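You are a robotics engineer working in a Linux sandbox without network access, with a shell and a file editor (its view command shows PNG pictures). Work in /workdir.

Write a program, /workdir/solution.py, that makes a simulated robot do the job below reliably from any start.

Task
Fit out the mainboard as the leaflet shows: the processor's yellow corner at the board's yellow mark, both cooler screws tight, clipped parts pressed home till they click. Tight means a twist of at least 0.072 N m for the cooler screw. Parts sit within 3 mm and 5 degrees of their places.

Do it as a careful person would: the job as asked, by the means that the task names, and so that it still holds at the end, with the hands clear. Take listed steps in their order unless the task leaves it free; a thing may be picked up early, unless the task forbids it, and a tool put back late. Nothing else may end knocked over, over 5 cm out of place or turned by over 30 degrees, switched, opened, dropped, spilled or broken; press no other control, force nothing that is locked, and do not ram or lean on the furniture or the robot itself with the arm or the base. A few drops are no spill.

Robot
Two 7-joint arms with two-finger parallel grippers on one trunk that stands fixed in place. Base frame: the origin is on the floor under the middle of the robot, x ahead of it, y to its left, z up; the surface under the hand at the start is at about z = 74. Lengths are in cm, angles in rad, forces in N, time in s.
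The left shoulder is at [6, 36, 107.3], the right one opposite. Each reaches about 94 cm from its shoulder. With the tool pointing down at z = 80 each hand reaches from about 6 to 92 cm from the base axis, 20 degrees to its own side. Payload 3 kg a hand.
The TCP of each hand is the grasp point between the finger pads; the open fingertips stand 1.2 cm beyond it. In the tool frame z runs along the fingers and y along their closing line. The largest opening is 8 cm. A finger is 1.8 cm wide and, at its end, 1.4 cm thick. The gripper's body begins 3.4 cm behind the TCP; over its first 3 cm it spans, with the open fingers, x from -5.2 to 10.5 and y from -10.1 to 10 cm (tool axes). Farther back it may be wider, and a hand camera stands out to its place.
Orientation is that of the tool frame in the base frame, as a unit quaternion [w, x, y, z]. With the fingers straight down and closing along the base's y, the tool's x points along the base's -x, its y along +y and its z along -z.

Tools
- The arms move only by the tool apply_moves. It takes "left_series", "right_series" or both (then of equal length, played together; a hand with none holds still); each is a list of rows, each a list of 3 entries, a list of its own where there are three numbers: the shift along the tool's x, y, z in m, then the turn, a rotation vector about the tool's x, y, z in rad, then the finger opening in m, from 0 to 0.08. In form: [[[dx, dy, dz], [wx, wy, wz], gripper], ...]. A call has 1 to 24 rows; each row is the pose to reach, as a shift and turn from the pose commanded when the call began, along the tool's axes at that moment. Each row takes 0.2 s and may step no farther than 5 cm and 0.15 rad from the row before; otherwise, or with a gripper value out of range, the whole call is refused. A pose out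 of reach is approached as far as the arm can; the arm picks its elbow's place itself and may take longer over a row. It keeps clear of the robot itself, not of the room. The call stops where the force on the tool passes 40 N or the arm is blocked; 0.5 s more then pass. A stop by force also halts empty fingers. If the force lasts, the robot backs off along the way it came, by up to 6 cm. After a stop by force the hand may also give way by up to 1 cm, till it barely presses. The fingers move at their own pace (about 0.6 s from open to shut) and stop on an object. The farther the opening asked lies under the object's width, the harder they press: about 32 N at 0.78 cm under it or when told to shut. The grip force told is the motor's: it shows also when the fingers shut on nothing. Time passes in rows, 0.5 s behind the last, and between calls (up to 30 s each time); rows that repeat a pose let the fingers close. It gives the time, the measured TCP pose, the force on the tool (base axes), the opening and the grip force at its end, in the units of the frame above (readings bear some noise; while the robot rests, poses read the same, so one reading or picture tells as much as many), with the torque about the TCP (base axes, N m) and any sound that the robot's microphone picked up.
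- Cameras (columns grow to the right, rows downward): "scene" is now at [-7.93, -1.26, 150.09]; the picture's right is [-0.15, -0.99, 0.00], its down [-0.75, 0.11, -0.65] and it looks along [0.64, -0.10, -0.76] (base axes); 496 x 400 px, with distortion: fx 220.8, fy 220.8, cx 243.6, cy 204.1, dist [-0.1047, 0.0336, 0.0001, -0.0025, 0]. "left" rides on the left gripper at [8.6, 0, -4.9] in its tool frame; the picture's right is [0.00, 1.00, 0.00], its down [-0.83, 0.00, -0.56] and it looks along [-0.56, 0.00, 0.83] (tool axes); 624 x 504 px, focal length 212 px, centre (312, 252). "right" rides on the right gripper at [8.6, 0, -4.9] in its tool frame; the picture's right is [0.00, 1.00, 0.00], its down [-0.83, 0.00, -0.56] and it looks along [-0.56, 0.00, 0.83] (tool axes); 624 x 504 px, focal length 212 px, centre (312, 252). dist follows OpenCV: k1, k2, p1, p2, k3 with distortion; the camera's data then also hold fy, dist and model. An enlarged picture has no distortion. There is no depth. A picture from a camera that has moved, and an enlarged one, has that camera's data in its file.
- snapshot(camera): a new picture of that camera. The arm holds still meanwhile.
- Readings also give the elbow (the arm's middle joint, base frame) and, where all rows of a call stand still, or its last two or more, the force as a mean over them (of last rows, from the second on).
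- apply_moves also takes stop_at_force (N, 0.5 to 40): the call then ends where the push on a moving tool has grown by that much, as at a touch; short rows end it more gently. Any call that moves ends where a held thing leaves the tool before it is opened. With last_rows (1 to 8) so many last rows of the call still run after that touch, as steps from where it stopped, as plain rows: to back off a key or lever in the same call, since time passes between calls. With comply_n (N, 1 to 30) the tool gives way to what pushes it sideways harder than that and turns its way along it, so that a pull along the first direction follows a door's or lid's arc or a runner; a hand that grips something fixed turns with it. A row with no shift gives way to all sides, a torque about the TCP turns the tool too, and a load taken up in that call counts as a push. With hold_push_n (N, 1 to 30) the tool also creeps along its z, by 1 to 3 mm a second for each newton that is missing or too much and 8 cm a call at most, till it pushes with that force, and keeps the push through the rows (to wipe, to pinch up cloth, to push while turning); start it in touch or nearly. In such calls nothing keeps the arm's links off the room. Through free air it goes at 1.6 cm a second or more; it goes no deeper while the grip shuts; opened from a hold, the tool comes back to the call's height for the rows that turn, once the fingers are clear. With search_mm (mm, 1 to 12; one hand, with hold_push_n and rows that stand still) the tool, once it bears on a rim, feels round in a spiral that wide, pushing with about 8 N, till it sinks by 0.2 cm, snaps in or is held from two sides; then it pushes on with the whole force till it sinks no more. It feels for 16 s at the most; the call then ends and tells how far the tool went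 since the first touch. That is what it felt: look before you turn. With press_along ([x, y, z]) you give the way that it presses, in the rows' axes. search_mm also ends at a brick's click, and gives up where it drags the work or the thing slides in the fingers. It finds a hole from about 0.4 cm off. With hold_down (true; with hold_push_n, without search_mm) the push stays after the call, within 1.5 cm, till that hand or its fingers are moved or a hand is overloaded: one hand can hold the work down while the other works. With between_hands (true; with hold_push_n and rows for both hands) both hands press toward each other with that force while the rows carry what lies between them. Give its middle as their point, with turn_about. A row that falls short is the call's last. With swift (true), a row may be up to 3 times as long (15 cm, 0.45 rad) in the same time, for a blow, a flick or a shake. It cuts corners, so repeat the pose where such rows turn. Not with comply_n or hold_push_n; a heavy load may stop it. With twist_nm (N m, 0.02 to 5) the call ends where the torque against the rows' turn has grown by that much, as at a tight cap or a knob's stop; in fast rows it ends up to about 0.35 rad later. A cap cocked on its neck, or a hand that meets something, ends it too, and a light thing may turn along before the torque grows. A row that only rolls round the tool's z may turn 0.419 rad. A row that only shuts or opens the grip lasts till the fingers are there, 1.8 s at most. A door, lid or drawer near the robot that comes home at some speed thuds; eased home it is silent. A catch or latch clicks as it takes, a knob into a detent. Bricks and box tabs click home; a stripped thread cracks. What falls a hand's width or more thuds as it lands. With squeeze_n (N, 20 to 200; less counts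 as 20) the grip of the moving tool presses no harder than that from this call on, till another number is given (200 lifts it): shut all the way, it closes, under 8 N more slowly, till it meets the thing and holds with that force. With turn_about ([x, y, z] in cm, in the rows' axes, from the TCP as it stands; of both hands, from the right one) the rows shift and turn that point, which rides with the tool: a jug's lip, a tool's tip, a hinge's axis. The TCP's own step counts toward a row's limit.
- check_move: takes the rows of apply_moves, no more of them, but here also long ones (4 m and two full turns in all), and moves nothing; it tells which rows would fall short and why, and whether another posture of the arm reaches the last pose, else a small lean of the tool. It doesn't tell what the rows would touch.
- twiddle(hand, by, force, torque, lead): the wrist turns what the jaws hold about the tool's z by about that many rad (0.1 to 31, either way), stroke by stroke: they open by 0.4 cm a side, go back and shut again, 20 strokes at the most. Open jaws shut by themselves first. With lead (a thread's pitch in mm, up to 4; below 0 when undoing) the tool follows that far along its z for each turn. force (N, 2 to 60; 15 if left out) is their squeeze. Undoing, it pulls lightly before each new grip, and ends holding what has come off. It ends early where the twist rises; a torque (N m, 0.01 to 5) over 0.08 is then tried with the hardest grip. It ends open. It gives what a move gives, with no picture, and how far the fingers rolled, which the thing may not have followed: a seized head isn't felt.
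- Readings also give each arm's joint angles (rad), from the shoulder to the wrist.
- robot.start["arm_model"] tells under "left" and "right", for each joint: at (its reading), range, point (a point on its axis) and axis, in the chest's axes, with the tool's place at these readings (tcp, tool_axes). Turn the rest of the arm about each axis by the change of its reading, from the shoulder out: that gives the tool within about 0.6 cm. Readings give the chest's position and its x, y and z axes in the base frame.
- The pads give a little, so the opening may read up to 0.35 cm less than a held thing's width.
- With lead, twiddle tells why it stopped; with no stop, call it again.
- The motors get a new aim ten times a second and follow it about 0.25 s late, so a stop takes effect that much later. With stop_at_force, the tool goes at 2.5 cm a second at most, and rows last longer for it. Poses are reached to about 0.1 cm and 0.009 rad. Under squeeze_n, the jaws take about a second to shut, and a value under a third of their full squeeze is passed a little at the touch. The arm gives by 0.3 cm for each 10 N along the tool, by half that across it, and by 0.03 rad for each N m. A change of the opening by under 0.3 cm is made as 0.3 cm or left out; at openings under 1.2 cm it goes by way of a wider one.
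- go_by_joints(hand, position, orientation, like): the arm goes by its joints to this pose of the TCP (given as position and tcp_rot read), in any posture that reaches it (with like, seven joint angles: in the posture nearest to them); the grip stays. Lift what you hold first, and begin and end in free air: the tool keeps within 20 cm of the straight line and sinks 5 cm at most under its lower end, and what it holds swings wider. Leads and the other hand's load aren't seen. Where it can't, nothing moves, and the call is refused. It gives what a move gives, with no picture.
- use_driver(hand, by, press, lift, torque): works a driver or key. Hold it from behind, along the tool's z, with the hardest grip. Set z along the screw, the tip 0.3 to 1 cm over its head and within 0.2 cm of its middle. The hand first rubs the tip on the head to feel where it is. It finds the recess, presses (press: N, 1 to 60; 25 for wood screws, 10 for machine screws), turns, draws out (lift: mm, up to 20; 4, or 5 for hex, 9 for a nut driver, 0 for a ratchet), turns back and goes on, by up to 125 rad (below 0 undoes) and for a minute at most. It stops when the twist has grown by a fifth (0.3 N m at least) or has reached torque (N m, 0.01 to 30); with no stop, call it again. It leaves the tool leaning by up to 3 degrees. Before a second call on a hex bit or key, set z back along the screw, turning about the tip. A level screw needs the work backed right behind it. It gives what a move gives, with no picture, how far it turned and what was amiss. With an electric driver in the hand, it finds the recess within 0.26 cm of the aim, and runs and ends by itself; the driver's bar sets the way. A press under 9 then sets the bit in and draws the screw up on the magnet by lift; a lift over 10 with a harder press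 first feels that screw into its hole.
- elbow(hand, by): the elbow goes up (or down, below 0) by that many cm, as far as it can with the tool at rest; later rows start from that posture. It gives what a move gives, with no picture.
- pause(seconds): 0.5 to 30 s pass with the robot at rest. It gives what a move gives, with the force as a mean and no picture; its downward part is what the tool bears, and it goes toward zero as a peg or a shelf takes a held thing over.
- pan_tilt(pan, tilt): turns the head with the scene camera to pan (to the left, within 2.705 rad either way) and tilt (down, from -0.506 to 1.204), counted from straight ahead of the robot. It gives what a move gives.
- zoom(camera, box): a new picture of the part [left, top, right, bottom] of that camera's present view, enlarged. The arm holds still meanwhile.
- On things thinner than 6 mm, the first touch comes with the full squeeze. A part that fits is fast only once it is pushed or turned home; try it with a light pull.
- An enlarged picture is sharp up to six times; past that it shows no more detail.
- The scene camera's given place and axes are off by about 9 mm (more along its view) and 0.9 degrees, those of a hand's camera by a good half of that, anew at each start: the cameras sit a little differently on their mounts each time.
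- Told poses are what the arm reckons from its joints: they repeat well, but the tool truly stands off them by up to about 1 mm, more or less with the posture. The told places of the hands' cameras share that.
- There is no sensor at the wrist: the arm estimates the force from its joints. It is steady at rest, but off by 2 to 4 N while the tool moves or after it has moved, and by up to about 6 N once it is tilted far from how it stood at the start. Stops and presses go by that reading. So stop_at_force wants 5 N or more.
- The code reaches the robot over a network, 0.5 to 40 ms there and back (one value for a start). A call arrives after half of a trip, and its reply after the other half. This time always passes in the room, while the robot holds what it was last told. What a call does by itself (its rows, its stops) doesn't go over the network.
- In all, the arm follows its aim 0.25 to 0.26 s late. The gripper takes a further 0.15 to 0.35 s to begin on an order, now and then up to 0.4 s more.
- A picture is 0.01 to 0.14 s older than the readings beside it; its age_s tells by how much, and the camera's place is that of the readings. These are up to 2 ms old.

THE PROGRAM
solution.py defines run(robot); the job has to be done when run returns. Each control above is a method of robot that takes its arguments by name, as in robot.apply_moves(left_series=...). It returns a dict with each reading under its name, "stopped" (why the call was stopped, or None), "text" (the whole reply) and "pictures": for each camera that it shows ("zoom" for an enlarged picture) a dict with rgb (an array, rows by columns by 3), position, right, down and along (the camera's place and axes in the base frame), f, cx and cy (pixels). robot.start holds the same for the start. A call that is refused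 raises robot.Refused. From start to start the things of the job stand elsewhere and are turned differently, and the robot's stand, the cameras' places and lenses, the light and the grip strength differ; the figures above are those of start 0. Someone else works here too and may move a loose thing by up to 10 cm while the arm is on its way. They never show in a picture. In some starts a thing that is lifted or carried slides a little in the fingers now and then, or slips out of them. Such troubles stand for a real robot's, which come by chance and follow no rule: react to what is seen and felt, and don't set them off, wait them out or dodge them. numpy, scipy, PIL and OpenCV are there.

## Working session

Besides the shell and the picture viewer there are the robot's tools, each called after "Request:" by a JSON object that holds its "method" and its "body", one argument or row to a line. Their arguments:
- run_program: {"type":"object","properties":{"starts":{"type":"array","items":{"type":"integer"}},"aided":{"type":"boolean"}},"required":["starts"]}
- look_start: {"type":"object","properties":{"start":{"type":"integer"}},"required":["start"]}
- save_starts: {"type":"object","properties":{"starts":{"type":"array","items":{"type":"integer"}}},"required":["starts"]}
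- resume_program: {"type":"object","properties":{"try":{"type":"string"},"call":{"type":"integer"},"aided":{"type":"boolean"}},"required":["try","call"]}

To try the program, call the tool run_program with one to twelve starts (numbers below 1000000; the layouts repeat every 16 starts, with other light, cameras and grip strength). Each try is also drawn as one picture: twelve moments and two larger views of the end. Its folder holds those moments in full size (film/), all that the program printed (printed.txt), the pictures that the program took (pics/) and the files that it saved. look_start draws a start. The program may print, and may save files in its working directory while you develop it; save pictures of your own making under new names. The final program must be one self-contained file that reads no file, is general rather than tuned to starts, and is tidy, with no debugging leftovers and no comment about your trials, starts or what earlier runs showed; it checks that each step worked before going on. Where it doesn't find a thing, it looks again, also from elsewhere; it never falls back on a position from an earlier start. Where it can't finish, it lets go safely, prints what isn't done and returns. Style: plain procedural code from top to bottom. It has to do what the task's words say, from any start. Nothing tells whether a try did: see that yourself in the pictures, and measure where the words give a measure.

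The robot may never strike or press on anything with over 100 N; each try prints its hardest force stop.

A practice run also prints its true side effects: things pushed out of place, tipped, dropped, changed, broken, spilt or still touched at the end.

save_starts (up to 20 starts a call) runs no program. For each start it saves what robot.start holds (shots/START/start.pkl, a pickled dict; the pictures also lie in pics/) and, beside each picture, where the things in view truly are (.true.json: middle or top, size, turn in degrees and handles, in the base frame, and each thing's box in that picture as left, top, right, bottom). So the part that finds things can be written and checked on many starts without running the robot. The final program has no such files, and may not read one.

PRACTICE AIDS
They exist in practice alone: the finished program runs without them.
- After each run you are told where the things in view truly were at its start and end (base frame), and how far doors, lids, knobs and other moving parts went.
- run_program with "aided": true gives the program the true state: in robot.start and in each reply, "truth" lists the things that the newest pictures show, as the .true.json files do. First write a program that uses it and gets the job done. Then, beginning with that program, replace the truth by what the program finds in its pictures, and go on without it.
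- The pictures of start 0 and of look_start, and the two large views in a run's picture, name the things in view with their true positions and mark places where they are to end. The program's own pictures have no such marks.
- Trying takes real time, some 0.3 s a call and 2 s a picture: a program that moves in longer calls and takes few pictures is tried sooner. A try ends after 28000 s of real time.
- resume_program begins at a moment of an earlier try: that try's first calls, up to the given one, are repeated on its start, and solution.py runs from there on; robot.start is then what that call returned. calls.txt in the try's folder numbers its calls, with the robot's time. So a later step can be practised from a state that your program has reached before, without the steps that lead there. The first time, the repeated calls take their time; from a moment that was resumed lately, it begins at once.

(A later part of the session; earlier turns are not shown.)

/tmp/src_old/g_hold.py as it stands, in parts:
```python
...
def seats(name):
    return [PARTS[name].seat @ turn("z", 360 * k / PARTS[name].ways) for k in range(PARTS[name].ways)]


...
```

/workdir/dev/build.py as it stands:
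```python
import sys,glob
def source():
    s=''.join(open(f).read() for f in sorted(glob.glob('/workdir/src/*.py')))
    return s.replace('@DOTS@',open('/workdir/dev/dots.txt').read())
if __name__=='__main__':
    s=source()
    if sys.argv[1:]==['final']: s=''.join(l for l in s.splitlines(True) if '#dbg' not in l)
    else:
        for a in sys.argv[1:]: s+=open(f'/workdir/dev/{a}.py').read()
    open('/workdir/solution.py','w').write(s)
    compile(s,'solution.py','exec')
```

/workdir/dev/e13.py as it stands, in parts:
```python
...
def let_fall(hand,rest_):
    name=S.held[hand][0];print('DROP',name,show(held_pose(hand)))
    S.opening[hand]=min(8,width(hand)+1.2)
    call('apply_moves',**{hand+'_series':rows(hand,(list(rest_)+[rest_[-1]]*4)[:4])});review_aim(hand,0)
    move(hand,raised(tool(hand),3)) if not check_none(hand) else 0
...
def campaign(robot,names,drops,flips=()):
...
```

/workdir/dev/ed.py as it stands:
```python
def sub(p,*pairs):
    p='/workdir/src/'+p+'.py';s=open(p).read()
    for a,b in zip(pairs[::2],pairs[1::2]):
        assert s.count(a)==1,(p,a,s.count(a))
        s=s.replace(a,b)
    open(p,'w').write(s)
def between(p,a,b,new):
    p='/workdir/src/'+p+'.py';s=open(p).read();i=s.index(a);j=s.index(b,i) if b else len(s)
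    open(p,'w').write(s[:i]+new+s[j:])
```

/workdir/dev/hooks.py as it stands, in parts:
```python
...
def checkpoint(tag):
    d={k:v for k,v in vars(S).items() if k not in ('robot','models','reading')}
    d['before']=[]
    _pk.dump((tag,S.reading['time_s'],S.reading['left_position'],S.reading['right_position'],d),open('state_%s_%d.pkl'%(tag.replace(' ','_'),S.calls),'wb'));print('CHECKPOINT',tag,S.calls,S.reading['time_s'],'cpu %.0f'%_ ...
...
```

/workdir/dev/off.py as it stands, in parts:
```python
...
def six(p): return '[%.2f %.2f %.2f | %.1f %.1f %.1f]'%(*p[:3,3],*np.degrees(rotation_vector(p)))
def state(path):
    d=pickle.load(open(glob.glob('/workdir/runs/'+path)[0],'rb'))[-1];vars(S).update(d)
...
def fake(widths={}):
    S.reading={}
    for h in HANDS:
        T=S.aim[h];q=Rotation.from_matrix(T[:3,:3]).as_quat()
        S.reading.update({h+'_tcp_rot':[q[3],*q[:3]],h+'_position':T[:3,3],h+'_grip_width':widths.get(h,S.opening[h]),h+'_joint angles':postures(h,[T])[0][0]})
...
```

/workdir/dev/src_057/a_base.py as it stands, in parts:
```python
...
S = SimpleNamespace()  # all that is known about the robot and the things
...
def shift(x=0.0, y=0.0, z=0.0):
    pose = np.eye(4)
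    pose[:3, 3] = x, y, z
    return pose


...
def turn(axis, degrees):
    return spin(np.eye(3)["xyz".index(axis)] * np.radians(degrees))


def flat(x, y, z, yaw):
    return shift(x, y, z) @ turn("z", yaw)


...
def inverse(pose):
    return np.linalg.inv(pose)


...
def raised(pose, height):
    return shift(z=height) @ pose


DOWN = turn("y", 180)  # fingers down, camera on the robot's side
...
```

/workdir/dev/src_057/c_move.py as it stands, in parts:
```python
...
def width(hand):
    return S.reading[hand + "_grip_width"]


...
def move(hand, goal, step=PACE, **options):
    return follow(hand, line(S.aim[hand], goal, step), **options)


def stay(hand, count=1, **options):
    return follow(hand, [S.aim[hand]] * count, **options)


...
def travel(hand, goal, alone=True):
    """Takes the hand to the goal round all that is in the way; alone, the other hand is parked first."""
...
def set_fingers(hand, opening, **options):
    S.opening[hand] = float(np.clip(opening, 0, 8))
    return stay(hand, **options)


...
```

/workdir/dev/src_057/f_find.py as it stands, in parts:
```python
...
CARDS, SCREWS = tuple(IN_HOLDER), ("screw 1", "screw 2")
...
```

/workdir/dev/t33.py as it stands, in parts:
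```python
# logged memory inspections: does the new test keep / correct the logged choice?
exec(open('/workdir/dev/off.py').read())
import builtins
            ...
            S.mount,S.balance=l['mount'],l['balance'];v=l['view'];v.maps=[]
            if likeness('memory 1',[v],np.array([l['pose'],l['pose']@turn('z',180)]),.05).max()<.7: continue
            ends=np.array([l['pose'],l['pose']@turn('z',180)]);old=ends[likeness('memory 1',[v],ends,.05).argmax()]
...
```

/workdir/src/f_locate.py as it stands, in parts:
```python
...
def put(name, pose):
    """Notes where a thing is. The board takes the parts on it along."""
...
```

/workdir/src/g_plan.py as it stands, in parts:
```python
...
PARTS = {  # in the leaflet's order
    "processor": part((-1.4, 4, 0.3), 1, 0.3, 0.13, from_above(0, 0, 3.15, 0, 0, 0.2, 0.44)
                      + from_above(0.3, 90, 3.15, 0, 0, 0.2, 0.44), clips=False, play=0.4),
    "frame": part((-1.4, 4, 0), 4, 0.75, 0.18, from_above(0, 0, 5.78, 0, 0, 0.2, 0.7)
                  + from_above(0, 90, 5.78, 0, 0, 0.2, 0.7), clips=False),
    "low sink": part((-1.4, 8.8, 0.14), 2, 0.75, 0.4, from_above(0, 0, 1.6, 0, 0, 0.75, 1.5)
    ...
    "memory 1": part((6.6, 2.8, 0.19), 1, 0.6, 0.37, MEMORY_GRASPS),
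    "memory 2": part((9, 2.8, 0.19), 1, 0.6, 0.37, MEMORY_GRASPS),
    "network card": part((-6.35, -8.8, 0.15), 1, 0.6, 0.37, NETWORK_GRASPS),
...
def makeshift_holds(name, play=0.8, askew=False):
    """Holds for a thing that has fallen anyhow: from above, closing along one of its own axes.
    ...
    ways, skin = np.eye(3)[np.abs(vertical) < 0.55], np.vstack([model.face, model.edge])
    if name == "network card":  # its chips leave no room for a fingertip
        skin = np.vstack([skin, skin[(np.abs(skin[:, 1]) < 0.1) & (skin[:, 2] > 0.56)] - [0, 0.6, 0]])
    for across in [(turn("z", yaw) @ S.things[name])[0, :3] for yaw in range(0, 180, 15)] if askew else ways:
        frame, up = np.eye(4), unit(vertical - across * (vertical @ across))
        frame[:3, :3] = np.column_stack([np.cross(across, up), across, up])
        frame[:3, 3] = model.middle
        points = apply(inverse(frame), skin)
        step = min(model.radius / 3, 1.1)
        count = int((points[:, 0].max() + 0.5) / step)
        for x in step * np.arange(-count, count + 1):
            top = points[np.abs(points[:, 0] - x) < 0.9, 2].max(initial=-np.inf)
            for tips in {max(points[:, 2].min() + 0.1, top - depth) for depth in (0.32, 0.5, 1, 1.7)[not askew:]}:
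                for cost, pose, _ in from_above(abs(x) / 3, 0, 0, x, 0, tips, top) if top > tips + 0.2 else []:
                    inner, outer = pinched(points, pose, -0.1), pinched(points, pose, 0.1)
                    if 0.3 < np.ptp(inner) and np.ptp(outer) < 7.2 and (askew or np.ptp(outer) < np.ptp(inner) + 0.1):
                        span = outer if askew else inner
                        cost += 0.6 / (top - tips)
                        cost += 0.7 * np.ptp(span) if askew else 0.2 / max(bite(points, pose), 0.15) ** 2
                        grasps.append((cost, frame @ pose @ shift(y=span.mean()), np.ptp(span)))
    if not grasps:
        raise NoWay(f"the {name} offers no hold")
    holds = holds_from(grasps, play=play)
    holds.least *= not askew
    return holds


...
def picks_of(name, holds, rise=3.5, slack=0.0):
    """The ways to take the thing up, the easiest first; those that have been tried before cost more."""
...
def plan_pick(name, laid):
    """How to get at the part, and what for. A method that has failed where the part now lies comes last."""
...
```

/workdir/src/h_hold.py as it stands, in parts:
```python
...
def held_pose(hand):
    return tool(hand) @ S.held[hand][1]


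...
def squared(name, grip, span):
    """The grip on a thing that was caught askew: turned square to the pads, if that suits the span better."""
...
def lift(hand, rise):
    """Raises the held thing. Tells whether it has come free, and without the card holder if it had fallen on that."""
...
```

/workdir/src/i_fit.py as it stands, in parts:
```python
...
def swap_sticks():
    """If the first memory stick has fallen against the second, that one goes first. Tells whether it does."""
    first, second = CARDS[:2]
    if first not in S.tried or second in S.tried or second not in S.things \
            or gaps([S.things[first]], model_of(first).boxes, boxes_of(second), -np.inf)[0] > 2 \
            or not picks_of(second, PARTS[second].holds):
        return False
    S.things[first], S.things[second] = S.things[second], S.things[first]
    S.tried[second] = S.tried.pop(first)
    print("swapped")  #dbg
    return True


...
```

View /tmp/a.png

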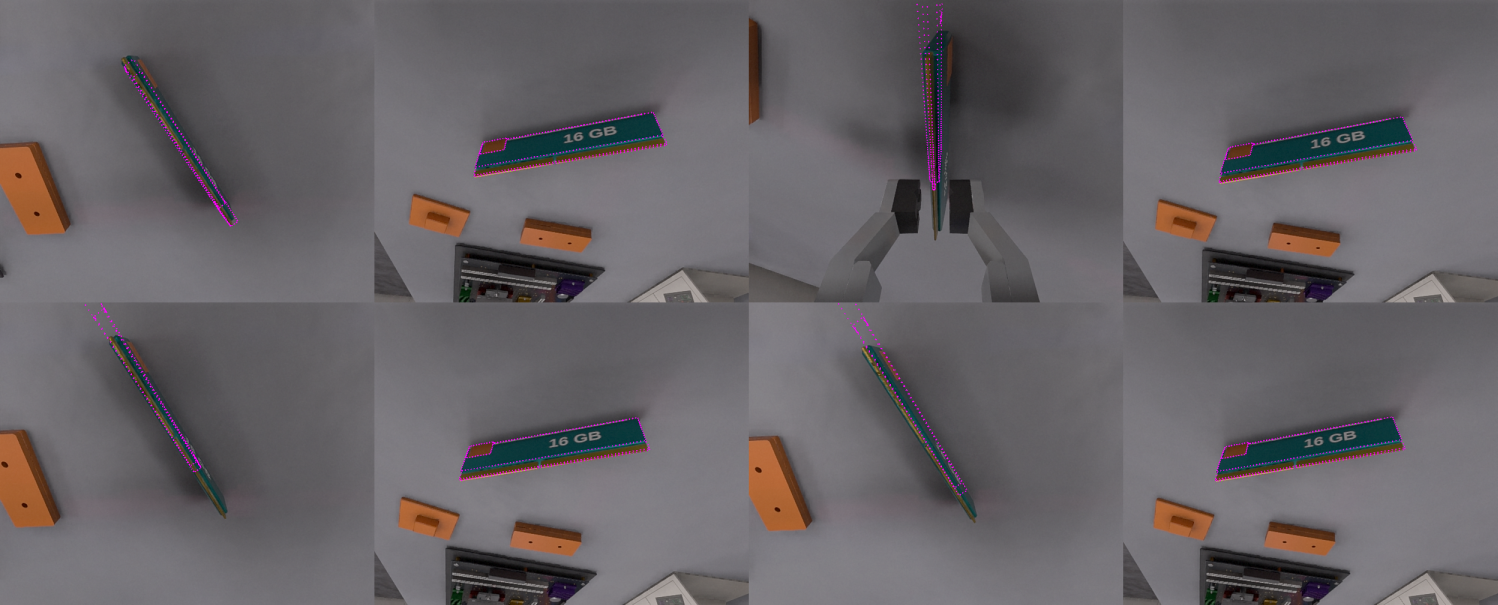

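View /tmp/b.png

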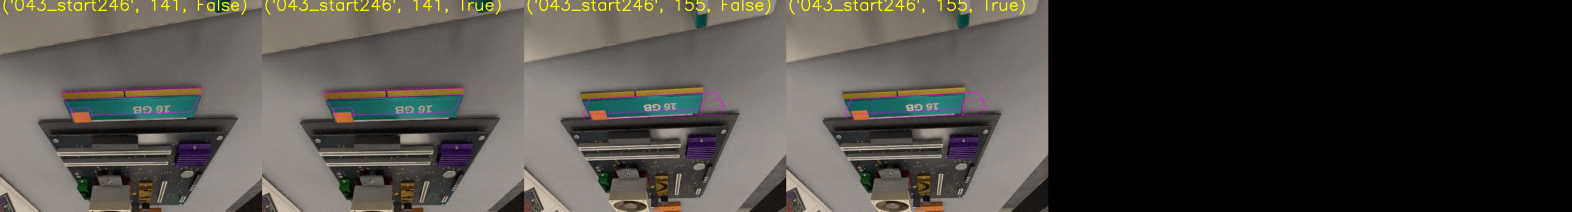

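```bash
cd /workdir && cat > dev/t34.py <<'EOF'
exec(open('/workdir/dev/off.py').read())
import builtins
for st in ('056_start187/state_stock*','056_start191/state_stock*'):
  state(st);S.models={};fake()
  for n in PARTS:
    if n not in CARDS: S.seats[n]=PARTS[n].seats[0]
  put('board',S.things['board']);H=S.things['holder'];base=dict(S.things)
  for tag,P,twin in [('lean60',H@shift(0,-9.4,.75)@turn('x',-60)@turn('z',-90),1),('lean60',H@shift(0,-9.4,.75)@turn('x',-60)@turn('z',-90),0),
                   ('lean45',H@shift(-5,-9,.7)@turn('x',-45)@turn('z',-90),0),('out',H@shift(0,-11.3,2.3)@turn('x',130)@turn('z',-90),1),
                   ('upside',flat(55,30,77.5,20)@turn('y',180),1)]:
    S.things=dict(base);S.things['memory 1']=P;S.tried={'memory 1':[]}
    if not twin: del S.things['memory 2']
    print=lambda*a:0;t=time.time();out=[]
    sw=swap_sticks()
    if sw: out.append('swap')
    for i in range(1 if sw else 3):
        try:
            pl,pu=plan_pick('memory 1',False);m=S.tried['memory 1'][-1].method
            if pu in('drag','press'): out.append((m,pu,pl.step[:2,3].round(1)))
            else:
                g=pl.hold.grasp;out.append((m,pu,'span %.1f'%pl.hold.span,'close',g[:3,1].round(2),'at',g[:3,3].round(1),[ (six(squared('memory 1',inverse(g),w)@g)) for w in (.55,)] if pu=='free' else ''))
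        except Trouble as e: out.append(str(e))
    print=builtins.print;print(tag,twin,'%.0fs'%(time.time()-t));[print('    ',o) for o in out]
EOF
timeout 550 python3 dev/t34.py
```

```text
lean60 1 27s
     (6, 'free', 'span 1.5', 'close', array([ 0.27, -0.84, -0.48]), 'at', array([1.6, 6.4, 3. ]), ['[-0.00 0.20 0.00 | -0.0 0.0 -0.0]'])
     (7, 'free', 'span 1.9', 'close', array([ 0.45, -0.45, -0.77]), 'at', array([1. , 7. , 1.5]), ['[-0.08 1.03 0.31 | 61.4 -0.0 15.9]'])
     (8, 'free', 'span 3.3', 'close', array([ 0.16, -0.95, -0.27]), 'at', array([1.6, 5.2, 3.1]), ['[-0.25 1.58 0.29 | 61.3 -0.0 52.8]'])
lean60 0 33s
     (6, 'free', 'span 1.7', 'close', array([ 0.49, -0.2 , -0.85]), 'at', array([1.1, 0.2, 3.4]), ['[-0.04 1.08 0.30 | 60.3 -0.0 7.0]'])
     (7, 'free', 'span 1.4', 'close', array([ 0.5 ,  0.06, -0.86]), 'at', array([ 1.1, -1.2,  3.5]), ['[-0.00 -0.04 0.00 | -0.0 -0.0 0.0]'])
     (8, 'free', 'span 2.9', 'close', array([-0.5 , -0.06,  0.86]), 'at', array([ 0.4, -0. ,  2.2]), ['[-0.01 -0.41 0.30 | -60.0 -0.0 -2.0]'])
lean45 0 35s
     (6, 'free', 'span 1.0', 'close', array([ 0.71,  0.06, -0.71]), 'at', array([ 0.8, -0.1,  3.9]), ['[0.01 0.82 0.18 | 45.0 0.0 -2.6]'])
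     (7, 'free', 'span 1.5', 'close', array([ 0.71,  0.06, -0.71]), 'at', array([0.6, 2.2, 3.4]), ['[0.01 0.63 0.18 | 45.0 0.0 -2.6]'])
     (8, 'free', 'span 1.5', 'close', array([ 0.71,  0.06, -0.71]), 'at', array([ 0.6, -2.2,  3.4]), ['[0.01 0.64 0.18 | 45.0 0.0 -2.6]'])
out 1 22s
     (4, 'drag', array([-3.,  0.]))
     (6, 'free', 'span 1.8', 'close', array([ 0.64, -0.06, -0.76]), 'at', array([-0.7, -0. ,  0.4]), ['[-0.01 -0.70 0.21 | -50.0 -0.0 -2.4]'])
     (7, 'free', 'span 1.8', 'close', array([ 0.64, -0.06, -0.76]), 'at', array([-0.7, -2.2,  0.4]), ['[-0.01 -0.70 0.21 | -50.0 -0.0 -2.4]'])
upside 1 10s
     (3, 'seat', 'span 0.7', 'close', array([-1.,  0., -0.]), 'at', array([-0. ,  0. ,  0.5]), '')
     (5, 'seat', 'span 0.7', 'close', array([-1.,  0., -0.]), 'at', array([-0. , -2.2,  0.5]), '')
     (6, 'free', 'span 0.8', 'close', array([-1.  , -0.09,  0.  ]), 'at', array([0. , 2.2, 0.5]), ['[-0.00 -0.01 0.00 | 0.0 0.0 5.0]'])
lean60 1 25s
     (6, 'free', 'span 1.7', 'close', array([ 0.35, -0.72, -0.6 ]), 'at', array([1.5, 6.6, 2.8]), ['[-0.14 1.47 0.33 | 64.4 0.0 26.8]'])
     (7, 'free', 'span 2.0', 'close', array([ 0.35, -0.72, -0.6 ]), 'at', array([1.1, 6.5, 0.8]), ['[-0.14 1.14 0.33 | 64.4 0.0 26.8]'])
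     (8, 'free', 'span 2.3', 'close', array([-0.14, -0.96,  0.24]), 'at', array([ 1.7, -5.7,  1.8]), ['[-0.26 -1.74 0.29 | -61.9 0.0 -53.8]'])
lean60 0 32s
     (6, 'free', 'span 1.3', 'close', array([ 0.5 , -0.02, -0.87]), 'at', array([1.1, 0. , 3.5]), ['[-0.00 -0.04 0.00 | -0.0 -0.0 0.0]'])
     (7, 'free', 'span 2.1', 'close', array([ 0.5 , -0.02, -0.87]), 'at', array([0.8, 0. , 2.9]), ['[-0.00 0.84 0.30 | 60.0 -0.0 0.7]'])
     (8, 'free', 'span 1.3', 'close', array([ 0.5 , -0.02, -0.87]), 'at', array([ 1.1, -2.2,  3.5]), ['[0.00 -0.04 0.00 | -0.0 -0.0 0.0]'])
lean45 0 32s
     (6, 'free', 'span 0.9', 'close', array([ 0.71, -0.02, -0.71]), 'at', array([0.8, 0. , 3.9]), ['[-0.00 0.82 0.18 | 45.0 -0.0 0.9]'])
     (7, 'free', 'span 1.4', 'close', array([ 0.71, -0.02, -0.71]), 'at', array([0.6, 2.2, 3.4]), ['[-0.00 0.64 0.18 | 45.0 -0.0 0.9]'])
     (8, 'free', 'span 1.4', 'close', array([ 0.71, -0.02, -0.71]), 'at', array([ 0.6, -2.2,  3.4]), ['[-0.00 0.64 0.18 | 45.0 -0.0 0.9]'])
out 1 20s
     (4, 'drag', array([-3.,  0.]))
     (6, 'free', 'span 1.7', 'close', array([-0.64, -0.02,  0.77]), 'at', array([-0.7,  0. ,  0.4]), ['[-0.00 0.70 0.21 | 50.0 0.0 0.8]'])
     (7, 'free', 'span 1.7', 'close', array([-0.64, -0.02,  0.77]), 'at', array([-0.7,  1.1,  0.4]), ['[-0.00 0.70 0.21 | 50.0 0.0 0.8]'])
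upside 1 9s
     (3, 'seat', 'span 0.7', 'close', array([-1.,  0., -0.]), 'at', array([-0. ,  0. ,  0.5]), '')
     (5, 'seat', 'span 0.7', 'close', array([-1.,  0., -0.]), 'at', array([-0. , -2.2,  0.5]), '')
     (6, 'free', 'span 0.8', 'close', array([-1.  , -0.09,  0.  ]), 'at', array([0. , 2.2, 0.5]), ['[-0.00 -0.01 0.00 | 0.0 0.0 5.0]'])
```

```bash
cd /workdir && python3 - <<'EOF'
exec(open('dev/ed.py').read())
sub('g_plan','''                        cost += 0.7 * np.ptp(span) if askew else''','''                        cost += 0.7 * breadth if askew else''')
sub('g_plan','''        step = min(model.radius / 3, 1.1)
''','''        step, breadth = min(model.radius / 3, 1.1), np.ptp(points[np.abs(points[:, 0]) < 0.9, 1])
''')
sub('i_fit','''picks_of(second, PARTS[second].holds):''','''picks_of(second, makeshift_holds(second)):''')
EOF
sed -i "s/for st in ('056_start187\/state_stock\*','056_start191\/state_stock\*')/for st in ('056_start187\/state_stock*',)/; s/range(1 if sw else 3)/range(1 if sw else 2)/" dev/t34.py; timeout 500 python3 dev/t34.py
cat > dev/e23.py <<'EOF'

# memory only: let fall just above the holder, then a deliberate grip on a prong to try the holder check
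_U=_rng.uniform;_inh0=in_hand;_fall={'memory 1':1}
def in_hand(hand):
    r=_inh0(hand);name=S.held[hand][0]
    if _fall.get(name):
        _fall[name]=0;H=S.things['holder']
        d=H[:3,:3]@[_U(-3,3),_rng.choice([1.3,1.6,2.0,2.4,-1.2]),0]+[0,0,_U(-.6,1)]
        move(hand,shift(*d)@S.aim[hand]@turn('z',_U(-5,5))@turn('x',_U(-8,8)),1.5)
        S.dropped=held_pose(hand);let_fall(hand,[S.aim[hand]])
    return r
def trouble_seen(t):
    c=_cnt.setdefault(S.now,[]);c.append('%d %s'%(S.calls,str(t)[-42:]));print('TROUBLE',t);checkpoint('trouble') if 'DROPPED' not in str(t) else 0
    if len(c)>=5 or sum('not to be seen' in x for x in c)>=2 or S.calls>750: raise Enough
def prong_test():
    hand='right';H=S.things['holder'];set_fingers(hand,3.2)
    for yaw in (90,-90):
        g=H@flat(3.4,-10.4,2.4,yaw)@DOWN
        try: travel(hand,raised(g,3));break
        except NoWay: continue
    move(hand,g,.5,stop_at_force=8);set_fingers(hand,0);stay(hand,3)
    if width(hand)>.3:
        S.held[hand]=('memory 1',shift(z=-2));S.tried['memory 1']=[0,0]
        say('prong test: free =',lift(hand,3.5));move(hand,g,.5,stop_at_force=6);S.held[hand]=None
    set_fingers(hand,3.2);move(hand,raised(g,4))
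@guarded
def run(robot):
    campaign(robot,CARDS[:2],{})
    if len(S.seats)==2: prong_test()
EOF
python3 dev/build.py hooks e13 e23 && echo built
```

```text
lean60 1 5s
     swap
     (3, 'seat', 'span 0.7', 'close', array([1., 0., 0.]), 'at', array([-0. ,  0. ,  3.6]), '')
lean60 0 21s
     (6, 'free', 'span 2.5', 'close', array([ 0.49, -0.2 , -0.85]), 'at', array([0.8, 0.1, 2.9]), ['[-0.04 0.84 0.30 | 60.3 -0.0 7.0]'])
     (7, 'free', 'span 2.2', 'close', array([-0.5 , -0.06,  0.86]), 'at', array([0.8, 1.1, 2.9]), ['[-0.01 -0.84 0.30 | -60.0 -0.0 -2.0]'])
lean45 0 21s
     (6, 'free', 'span 1.0', 'close', array([ 0.71,  0.06, -0.71]), 'at', array([ 0.8, -0.1,  3.9]), ['[0.01 0.82 0.18 | 45.0 0.0 -2.6]'])
     (7, 'free', 'span 2.3', 'close', array([ 0.71,  0.06, -0.71]), 'at', array([ 0.4, -2.2,  2.6]), ['[0.01 0.43 0.18 | 45.0 0.0 -2.6]'])
out 1 10s
     (4, 'drag', array([-3.,  0.]))
     (6, 'free', 'span 1.8', 'close', array([ 0.64, -0.06, -0.76]), 'at', array([-0.7, -0. ,  0.4]), ['[-0.01 -0.70 0.21 | -50.0 -0.0 -2.4]'])
upside 1 2s
     (3, 'seat', 'span 0.7', 'close', array([-1.,  0., -0.]), 'at', array([-0. ,  0. ,  0.5]), '')
     (5, 'seat', 'span 0.7', 'close', array([-1.,  0., -0.]), 'at', array([-0. , -2.2,  0.5]), '')
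built
```

Request:
{"method": "run_program", "body": {
  "starts": [401,402,404,406,408,411,412,414],
  "aided": true
}}

```text
start 401: the program ran to its end; ended at 350 s after 216 calls; force stops 0; side effects: none; picture: runs/059_start401/film.png
truly, at the start (base frame, cm): bare mainboard middle [58.8, -0.1, 76.1], turned 86.0 degrees; processor middle [47.0, 18.7, 75.7], turned -103.0 degrees; socket frame middle [51.2, 41.6, 74.4], turned -92.0 degrees; processor cooler middle [69.2, 34.4, 75.8], turned -98.0 degrees; tall regulator heat sink middle [54.9, 51.5, 75.1], turned -6.0 degrees; low regulator heat sink middle [53.5, 28.8, 74.7], turned -72.0 degrees; chipset heat sink middle [66.8, 45.5, 74.6], turned -90.0 degrees; drive heat sink middle [45.3, 29.3, 74.5], turned -134.0 degrees; cooler screw middle [68.3, 25.1, 74.4], turned -43.0 degrees; cooler screw middle [68.9, 20.8, 74.4], turned -27.0 degrees; cooler fan middle [78.4, 21.5, 74.7], turned -105.0 degrees; memory stick middle [46.8, -24.0, 76.3], turned -180.0 degrees; memory stick middle [51.2, -24.0, 76.3], turned -180.0 degrees; video card middle [71.6, -22.3, 75.5], turned -142.0 degrees; network card middle [57.2, -24.5, 77.6], turned -90.0 degrees; cross screwdriver middle [77.9, -36.8, 84.1], turned -88.0 degrees
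truly, at the end (base frame, cm): bare mainboard middle [58.8, -0.1, 76.1], turned 86.0 degrees; processor middle [47.0, 18.7, 75.7], turned -103.0 degrees; socket frame middle [51.2, 41.6, 74.4], turned -92.0 degrees; processor cooler middle [69.2, 34.4, 75.8], turned -98.0 degrees; tall regulator heat sink middle [54.9, 51.5, 75.1], turned -6.0 degrees; low regulator heat sink middle [53.5, 28.8, 74.7], turned -72.0 degrees; chipset heat sink middle [66.8, 45.5, 74.6], turned -90.0 degrees; drive heat sink middle [45.3, 29.3, 74.5], turned -134.0 degrees; cooler fan middle [78.4, 21.5, 74.7], turned -105.0 degrees; memory stick middle [56.6, 9.1, 77.6], turned 86.0 degrees; memory stick middle [56.4, 6.7, 77.6], turned 86.0 degrees; video card middle [71.9, -22.2, 75.5], turned -142.0 degrees; network card middle [56.8, -24.4, 77.6], turned -90.0 degrees; card holder middle [56.8, -24.8, 75.4], turned -90.0 degrees; cross screwdriver middle [77.9, -36.8, 84.1], turned -88.0 degrees; tool block middle [78.0, -41.0, 77.5], turned -88.0 degrees
202 done 2
prong test: free = False

start 402: the program ran to its end; ended at 622 s after 381 calls; force stops 0; side effects: none; picture: runs/059_start402/film.png
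truly, at the start (base frame, cm): bare mainboard middle [51.8, -10.0, 76.1], turned -90.0 degrees; processor middle [38.4, 10.9, 75.7], turned -90.0 degrees; socket frame middle [35.2, -2.4, 74.4], turned -53.0 degrees; processor cooler middle [59.8, 18.2, 75.8], turned -87.0 degrees; tall regulator heat sink middle [46.3, 17.4, 75.1], turned -160.0 degrees; low regulator heat sink middle [67.0, 0.2, 74.7], turned -76.0 degrees; chipset heat sink middle [70.9, 25.7, 74.6], turned -65.0 degrees; drive heat sink middle [46.3, 35.8, 74.5], turned 36.0 degrees; cooler screw middle [38.3, 3.9, 74.4], turned -114.0 degrees; cooler screw middle [53.2, 15.2, 74.4], turned -102.0 degrees; cooler fan middle [37.1, 23.3, 74.7], turned 34.0 degrees; memory stick middle [36.2, -40.0, 76.3], turned -164.0 degrees; memory stick middle [40.4, -38.7, 76.3], turned -164.0 degrees; video card middle [62.0, -27.7, 75.4], turned -14.0 degrees; network card middle [46.3, -37.5, 77.6], turned -73.0 degrees; screw block middle [50.3, 9.5, 74.7], turned 0.0 degrees
truly, at the end (base frame, cm): bare mainboard middle [51.8, -10.0, 76.1], turned -90.0 degrees; processor middle [38.4, 10.9, 75.7], turned -90.0 degrees; socket frame middle [35.2, -2.4, 74.4], turned -53.0 degrees; processor cooler middle [59.8, 18.2, 75.8], turned -87.0 degrees; tall regulator heat sink middle [46.3, 17.4, 75.1], turned -160.0 degrees; low regulator heat sink middle [67.0, 0.2, 74.7], turned -76.0 degrees; chipset heat sink middle [70.9, 25.7, 74.6], turned -65.0 degrees; drive heat sink middle [46.3, 35.8, 74.5], turned 36.0 degrees; cooler screw middle [38.3, 3.9, 74.4], turned -114.0 degrees; cooler screw middle [53.2, 15.2, 74.4], turned -102.0 degrees; cooler fan middle [37.1, 23.3, 74.7], turned 34.0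 degrees; memory stick middle [54.6, -19.0, 77.6], turned -90.0 degrees; memory stick middle [54.6, -16.6, 77.6], turned -90.0 degrees; video card middle [62.3, -27.5, 75.4], turned -15.0 degrees; network card middle [46.2, -37.3, 77.6], turned -73.0 degrees; card holder middle [46.4, -37.8, 75.4], turned -73.0 degrees
367 done 2
prong test: free = False

start 404: the program ran to its end; ended at 563 s after 337 calls; force stops 0; side effects: none; picture: runs/059_start404/film.png
truly, at the start (base frame, cm): bare mainboard middle [47.3, -16.4, 76.1], turned -89.0 degrees; processor middle [44.7, 3.3, 75.7], turned -87.0 degrees; socket frame middle [42.3, 14.6, 74.4], turned -63.0 degrees; processor cooler middle [71.6, 11.5, 75.8], turned 102.0 degrees; tall regulator heat sink middle [62.0, 22.9, 75.1], turned -126.0 degrees; low regulator heat sink middle [64.5, -11.7, 74.7], turned -1.0 degrees; chipset heat sink middle [53.1, 14.6, 74.6], turned -95.0 degrees; drive heat sink middle [53.2, 25.6, 74.5], turned 32.0 degrees; cooler screw middle [64.5, 1.4, 74.4], turned 151.0 degrees; cooler screw middle [61.3, -2.7, 74.4], turned 108.0 degrees; cooler fan middle [76.1, 22.7, 74.7], turned 14.0 degrees; memory stick middle [41.1, -46.6, 76.3], turned -160.0 degrees; memory stick middle [45.2, -45.1, 76.3], turned -160.0 degrees; video card middle [67.6, -22.4, 75.1], turned 88.0 degrees; network card middle [51.0, -43.5, 77.6], turned -70.0 degrees; processor rest middle [44.7, 3.3, 74.7], turned -87.0 degrees
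truly, at the end (base frame, cm): bare mainboard middle [47.3, -16.4, 76.1], turned -89.0 degrees; processor middle [44.7, 3.3, 75.7], turned -87.0 degrees; socket frame middle [42.3, 14.6, 74.4], turned -63.0 degrees; processor cooler middle [71.6, 11.5, 75.8], turned 102.0 degrees; tall regulator heat sink middle [62.0, 22.9, 75.1], turned -126.0 degrees; low regulator heat sink middle [64.5, -11.7, 74.7], turned -1.0 degrees; chipset heat sink middle [53.1, 14.6, 74.6], turned -95.0 degrees; drive heat sink middle [53.2, 25.6, 74.5], turned 32.0 degrees; cooler fan middle [76.1, 22.7, 74.7], turned 14.0 degrees; memory stick middle [50.3, -25.3, 77.6], turned -89.0 degrees; memory stick middle [50.2, -22.9, 77.6], turned -89.0 degrees; video card middle [67.6, -22.4, 75.1], turned 88.0 degrees; network card middle [50.8, -43.4, 77.6], turned -70.0 degrees; card holder middle [51.1, -43.8, 75.4], turned -70.0 degrees; tool block middle [73.5, -54.4, 77.5], turned -106.0 degrees; electric cross screwdriver middle [72.3, -58.4, 89.9], turned -106.0 degrees
322 done 2
prong test: free = False

start 406: the program ran to its end; ended at 332 s after 221 calls; force stops 0; side effects: none; picture: runs/059_start406/film.png
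truly, at the start (base frame, cm): bare mainboard middle [51.4, -10.5, 76.1], turned -94.0 degrees; processor middle [48.5, 18.3, 75.7], turned -83.0 degrees; socket frame middle [32.2, 23.2, 74.4], turned 77.0 degrees; processor cooler middle [72.0, 20.1, 75.8], turned -75.0 degrees; tall regulator heat sink middle [62.9, 10.1, 75.1], turned 61.0 degrees; low regulator heat sink middle [46.6, 25.9, 74.7], turned -44.0 degrees; chipset heat sink middle [38.6, 10.5, 74.6], turned 8.0 degrees; drive heat sink middle [57.0, 26.0, 74.5], turned 141.0 degrees; cooler screw middle [65.9, 3.6, 74.4], turned 71.0 degrees; cooler screw middle [58.1, 15.4, 74.4], turned -132.0 degrees; cooler fan middle [47.3, 36.2, 74.7], turned -27.0 degrees; memory stick middle [41.4, -39.5, 76.3], turned -177.0 degrees; memory stick middle [45.8, -39.3, 76.3], turned -177.0 degrees; video card middle [56.6, -48.5, 75.7], turned -20.0 degrees; network card middle [51.8, -39.5, 77.6], turned -87.0 degrees; processor rest middle [48.5, 18.3, 74.7], turned -83.0 degrees
truly, at the end (base frame, cm): bare mainboard middle [51.4, -10.5, 76.1], turned -94.0 degrees; processor middle [48.5, 18.3, 75.7], turned -83.0 degrees; socket frame middle [32.2, 23.2, 74.4], turned 77.0 degrees; processor cooler middle [72.0, 20.1, 75.8], turned -75.0 degrees; tall regulator heat sink middle [62.9, 10.1, 75.1], turned 61.0 degrees; low regulator heat sink middle [46.6, 25.9, 74.7], turned -44.0 degrees; chipset heat sink middle [38.6, 10.5, 74.6], turned 8.0 degrees; drive heat sink middle [57.0, 26.0, 74.5], turned 141.0 degrees; cooler screw middle [65.9, 3.6, 74.4], turned 71.0 degrees; cooler screw middle [58.1, 15.4, 74.4], turned -132.0 degrees; cooler fan middle [47.3, 36.2, 74.7], turned -27.0 degrees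; memory stick middle [53.7, -17.3, 77.6], turned -94.0 degrees; memory stick middle [53.5, -19.7, 77.6], turned -94.0 degrees; video card middle [56.7, -48.5, 75.7], turned -20.0 degrees; network card middle [51.8, -39.5, 77.6], turned -87.0 degrees; card holder middle [51.8, -39.9, 75.4], turned -87.0 degrees
207 done 2
prong test: free = False

start 408: the program ran to its end; ended at 675 s after 406 calls; force stops 0; side effects: none; picture: runs/059_start408/film.png
truly, at the start (base frame, cm): bare mainboard middle [65.6, -0.7, 76.1], turned 0.0 degrees; processor middle [49.5, 20.0, 75.7], turned -114.0 degrees; socket frame middle [62.9, 38.3, 74.4], turned -15.0 degrees; processor cooler middle [68.8, 21.3, 75.8], turned -177.0 degrees; tall regulator heat sink middle [55.0, 35.4, 75.1], turned 25.0 degrees; low regulator heat sink middle [83.5, 25.7, 74.7], turned 54.0 degrees; chipset heat sink middle [47.6, 38.5, 74.6], turned -99.0 degrees; drive heat sink middle [43.0, 29.9, 74.5], turned 93.0 degrees; cooler screw middle [57.6, 24.0, 74.4], turned 167.0 degrees; cooler screw middle [50.8, 11.8, 74.4], turned 71.0 degrees; cooler fan middle [74.0, 35.6, 74.7], turned 27.0 degrees; memory stick middle [46.2, -28.7, 76.3], turned 177.0 degrees; memory stick middle [50.6, -29.0, 76.3], turned 177.0 degrees; video card middle [72.4, -17.6, 75.4], turned 150.0 degrees; network card middle [56.5, -29.9, 77.6], turned -93.0 degrees; card holder middle [56.6, -30.3, 75.4], turned -93.0 degrees
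truly, at the end (base frame, cm): bare mainboard middle [65.6, -0.7, 76.1], turned 0.0 degrees; processor middle [49.5, 20.0, 75.7], turned -114.0 degrees; socket frame middle [62.9, 38.2, 74.4], turned -15.0 degrees; processor cooler middle [68.8, 21.3, 75.8], turned -177.0 degrees; tall regulator heat sink middle [55.0, 35.4, 75.1], turned 25.0 degrees; low regulator heat sink middle [83.5, 25.7, 74.7], turned 54.0 degrees; chipset heat sink middle [47.6, 38.5, 74.6], turned -99.0 degrees; drive heat sink middle [43.0, 29.9, 74.5], turned 93.0 degrees; cooler screw middle [57.6, 24.0, 74.4], turned 167.0 degrees; cooler screw middle [50.8, 11.8, 74.4], turned 71.0 degrees; cooler fan middle [74.0, 35.6, 74.7], turned 27.0 degrees; memory stick middle [74.6, 2.1, 77.6], turned 0.0 degrees; memory stick middle [72.2, 2.1, 77.6], turned 0.0 degrees; video card middle [72.4, -17.6, 75.4], turned 150.0 degrees; network card middle [57.3, -29.8, 77.6], turned -94.0 degrees; card holder middle [57.3, -30.4, 75.4], turned -94.0 degrees
392 done 2
prong test: free = False

start 411: the program ran to its end; ended at 508 s after 317 calls; force stops 0; side effects: none; picture: runs/059_start411/film.png
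truly, at the start (base frame, cm): bare mainboard middle [67.1, -3.1, 76.1], turned -175.0 degrees; processor middle [57.5, 15.6, 75.7], turned -57.0 degrees; socket frame middle [78.8, 27.7, 74.4], turned -153.0 degrees; processor cooler middle [90.8, 27.3, 75.8], turned -155.0 degrees; tall regulator heat sink middle [54.3, 25.6, 75.1], turned 36.0 degrees; low regulator heat sink middle [85.7, 35.8, 74.7], turned 162.0 degrees; chipset heat sink middle [55.8, 39.1, 74.6], turned -66.0 degrees; drive heat sink middle [69.9, 39.9, 74.5], turned 55.0 degrees; cooler screw middle [64.6, 21.4, 74.4], turned 4.0 degrees; cooler screw middle [78.7, 15.4, 74.4], turned -128.0 degrees; cooler fan middle [83.9, 44.3, 74.7], turned 100.0 degrees; memory stick middle [61.5, -30.6, 76.3], turned 177.0 degrees; memory stick middle [65.9, -30.8, 76.3], turned 177.0 degrees; video card middle [72.4, -18.9, 75.1], turned 1.0 degrees; network card middle [71.8, -31.7, 77.6], turned -93.0 degrees; card holder middle [71.8, -32.2, 75.4], turned -93.0 degrees
truly, at the end (base frame, cm): bare mainboard middle [67.1, -3.1, 76.1], turned -175.0 degrees; processor middle [57.5, 15.6, 75.7], turned -57.0 degrees; socket frame middle [78.8, 27.7, 74.4], turned -153.0 degrees; processor cooler middle [90.8, 27.3, 75.8], turned -155.0 degrees; tall regulator heat sink middle [54.3, 25.6, 75.1], turned 36.0 degrees; low regulator heat sink middle [85.7, 35.8, 74.7], turned 162.0 degrees; chipset heat sink middle [55.8, 39.1, 74.6], turned -66.0 degrees; drive heat sink middle [69.9, 39.9, 74.5], turned 55.0 degrees; cooler fan middle [83.9, 44.3, 74.7], turned 100.0 degrees; memory stick middle [58.4, -6.6, 77.6], turned -175.0 degrees; memory stick middle [60.8, -6.4, 77.6], turned -175.0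 degrees; video card middle [72.4, -18.9, 75.1], turned 1.0 degrees; network card middle [71.8, -31.7, 77.6], turned -93.0 degrees; card holder middle [71.9, -32.2, 75.4], turned -93.0 degrees; tool block middle [90.6, -39.4, 77.5], turned -94.0 degrees; electric cross screwdriver shaft middle [90.3, -43.7, 79.5], turned to -0.0 degrees (shut 0.0, open 360.0)
truly, parts that move: electric cross screwdriver shaft turns from 0 (shut) to 360 (open) degrees: -0 at the start, -0 to -0 on the way, -0 at the end
303 done 2
prong test: free = True

start 412: the program ran to its end; ended at 1127 s after 684 calls; force stops 0; side effects: none; picture: runs/059_start412/film.png
truly, at the start (base frame, cm): bare mainboard middle [60.3, -15.0, 76.1], turned -94.0 degrees; processor middle [48.8, 9.1, 75.7], turned -61.0 degrees; socket frame middle [50.8, 20.6, 74.4], turned -131.0 degrees; processor cooler middle [69.2, 19.2, 75.8], turned 119.0 degrees; tall regulator heat sink middle [84.3, 12.6, 75.1], turned -67.0 degrees; low regulator heat sink middle [56.9, 30.6, 74.7], turned -69.0 degrees; chipset heat sink middle [48.1, 37.2, 74.6], turned -32.0 degrees; drive heat sink middle [43.6, -10.6, 74.5], turned 53.0 degrees; cooler screw middle [48.4, 0.4, 74.4], turned -54.0 degrees; cooler fan middle [78.5, 32.4, 74.7], turned 107.0 degrees; memory stick middle [46.8, -39.0, 76.3], turned 180.0 degrees; memory stick middle [51.2, -39.0, 76.3], turned 180.0 degrees; video card middle [71.1, -34.3, 75.5], turned 72.0 degrees; network card middle [57.1, -39.5, 77.6], turned -90.0 degrees; processor rest middle [48.8, 9.1, 74.7], turned -61.0 degrees; screw block middle [60.3, 4.5, 74.7], turned 0.0 degrees
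truly, at the end (base frame, cm): bare mainboard middle [60.2, -15.1, 76.1], turned -94.0 degrees; processor middle [48.8, 9.1, 75.7], turned -61.0 degrees; socket frame middle [50.8, 20.6, 74.4], turned -131.0 degrees; processor cooler middle [69.2, 19.2, 75.8], turned 119.0 degrees; tall regulator heat sink middle [84.3, 12.6, 75.1], turned -67.0 degrees; low regulator heat sink middle [56.9, 30.6, 74.7], turned -69.0 degrees; chipset heat sink middle [48.1, 37.2, 74.6], turned -32.0 degrees; drive heat sink middle [43.6, -10.6, 74.5], turned 53.0 degrees; cooler screw middle [48.4, 0.4, 74.4], turned -54.0 degrees; cooler fan middle [78.5, 32.4, 74.7], turned 107.0 degrees; memory stick middle [62.4, -24.2, 77.7], turned -94.0 degrees; memory stick middle [62.5, -21.8, 77.6], turned -94.0 degrees; video card middle [71.0, -34.3, 75.5], turned 71.0 degrees; network card middle [56.7, -39.5, 77.6], turned -89.0 degrees; card holder middle [56.8, -40.0, 75.4], turned -89.0 degrees; electric cross screwdriver middle [86.5, -54.2, 89.9], turned -85.0 degrees
memory 2 FAILED 146 0 ['168 there is no place for the memory 2', '262 there is no place for the memory 2', '344 there is no place for the memory 2']
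684 done 1

start 414: the program ran to its end; ended at 976 s after 596 calls; force stops 0; side effects: none; picture: runs/059_start414/film.png
truly, at the start (base frame, cm): bare mainboard middle [64.3, -2.9, 76.1], turned -88.0 degrees; processor middle [54.0, 15.0, 75.7], turned -89.0 degrees; socket frame middle [48.8, 26.8, 74.4], turned 57.0 degrees; processor cooler middle [89.9, 25.7, 75.8], turned 73.0 degrees; tall regulator heat sink middle [49.1, 46.5, 75.1], turned 150.0 degrees; low regulator heat sink middle [84.7, 43.1, 74.7], turned 9.0 degrees; chipset heat sink middle [66.8, 22.8, 74.6], turned 177.0 degrees; drive heat sink middle [64.5, 41.4, 74.5], turned 114.0 degrees; cooler screw middle [75.3, 18.0, 74.4], turned -37.0 degrees; cooler fan middle [74.6, 39.1, 74.7], turned 40.0 degrees; memory stick middle [53.1, -33.2, 76.3], turned -167.0 degrees; memory stick middle [57.3, -32.2, 76.3], turned -167.0 degrees; video card middle [70.7, -29.5, 78.0], turned -77.0 degrees; network card middle [63.3, -31.4, 77.6], turned -77.0 degrees; card holder middle [63.5, -31.9, 75.4], turned -77.0 degrees; cross screwdriver middle [86.8, -40.1, 84.1], turned -68.0 degrees
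truly, at the end (base frame, cm): bare mainboard middle [64.3, -2.9, 76.1], turned -88.0 degrees; processor middle [54.0, 15.0, 75.7], turned -89.0 degrees; socket frame middle [48.8, 26.8, 74.4], turned 57.0 degrees; processor cooler middle [89.9, 25.7, 75.8], turned 73.0 degrees; tall regulator heat sink middle [49.1, 46.5, 75.1], turned 150.0 degrees; low regulator heat sink middle [84.7, 43.1, 74.7], turned 9.0 degrees; chipset heat sink middle [66.8, 22.8, 74.6], turned 177.0 degrees; drive heat sink middle [64.5, 41.4, 74.5], turned 114.0 degrees; cooler fan middle [74.6, 39.1, 74.7], turned 40.0 degrees; memory stick middle [67.4, -11.8, 77.6], turned -88.0 degrees; memory stick middle [67.3, -9.4, 77.6], turned -88.0 degrees; video card middle [69.9, -30.1, 78.0], turned -78.0 degrees; network card middle [62.4, -31.8, 77.6], turned -78.0 degrees; card holder middle [62.5, -32.3, 75.4], turned -78.0 degrees; cross screwdriver middle [86.8, -40.1, 84.1], turned -68.0 degrees; tool block middle [88.3, -44.0, 77.5], turned -68.0 degrees
truly, parts that move: way bar (green end pushed in: it drives in; red: o slides from -5 (shut) to 5 (open) mm: 5 at the start, 5 to 5 on the way, 5 at the end
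memory 1 OK 64 1 ['142 the fingers met something']
memory 2 OK 247 0 ['356 the memory 2 is no longer where it was']
582 done 2
prong test: free = False
```

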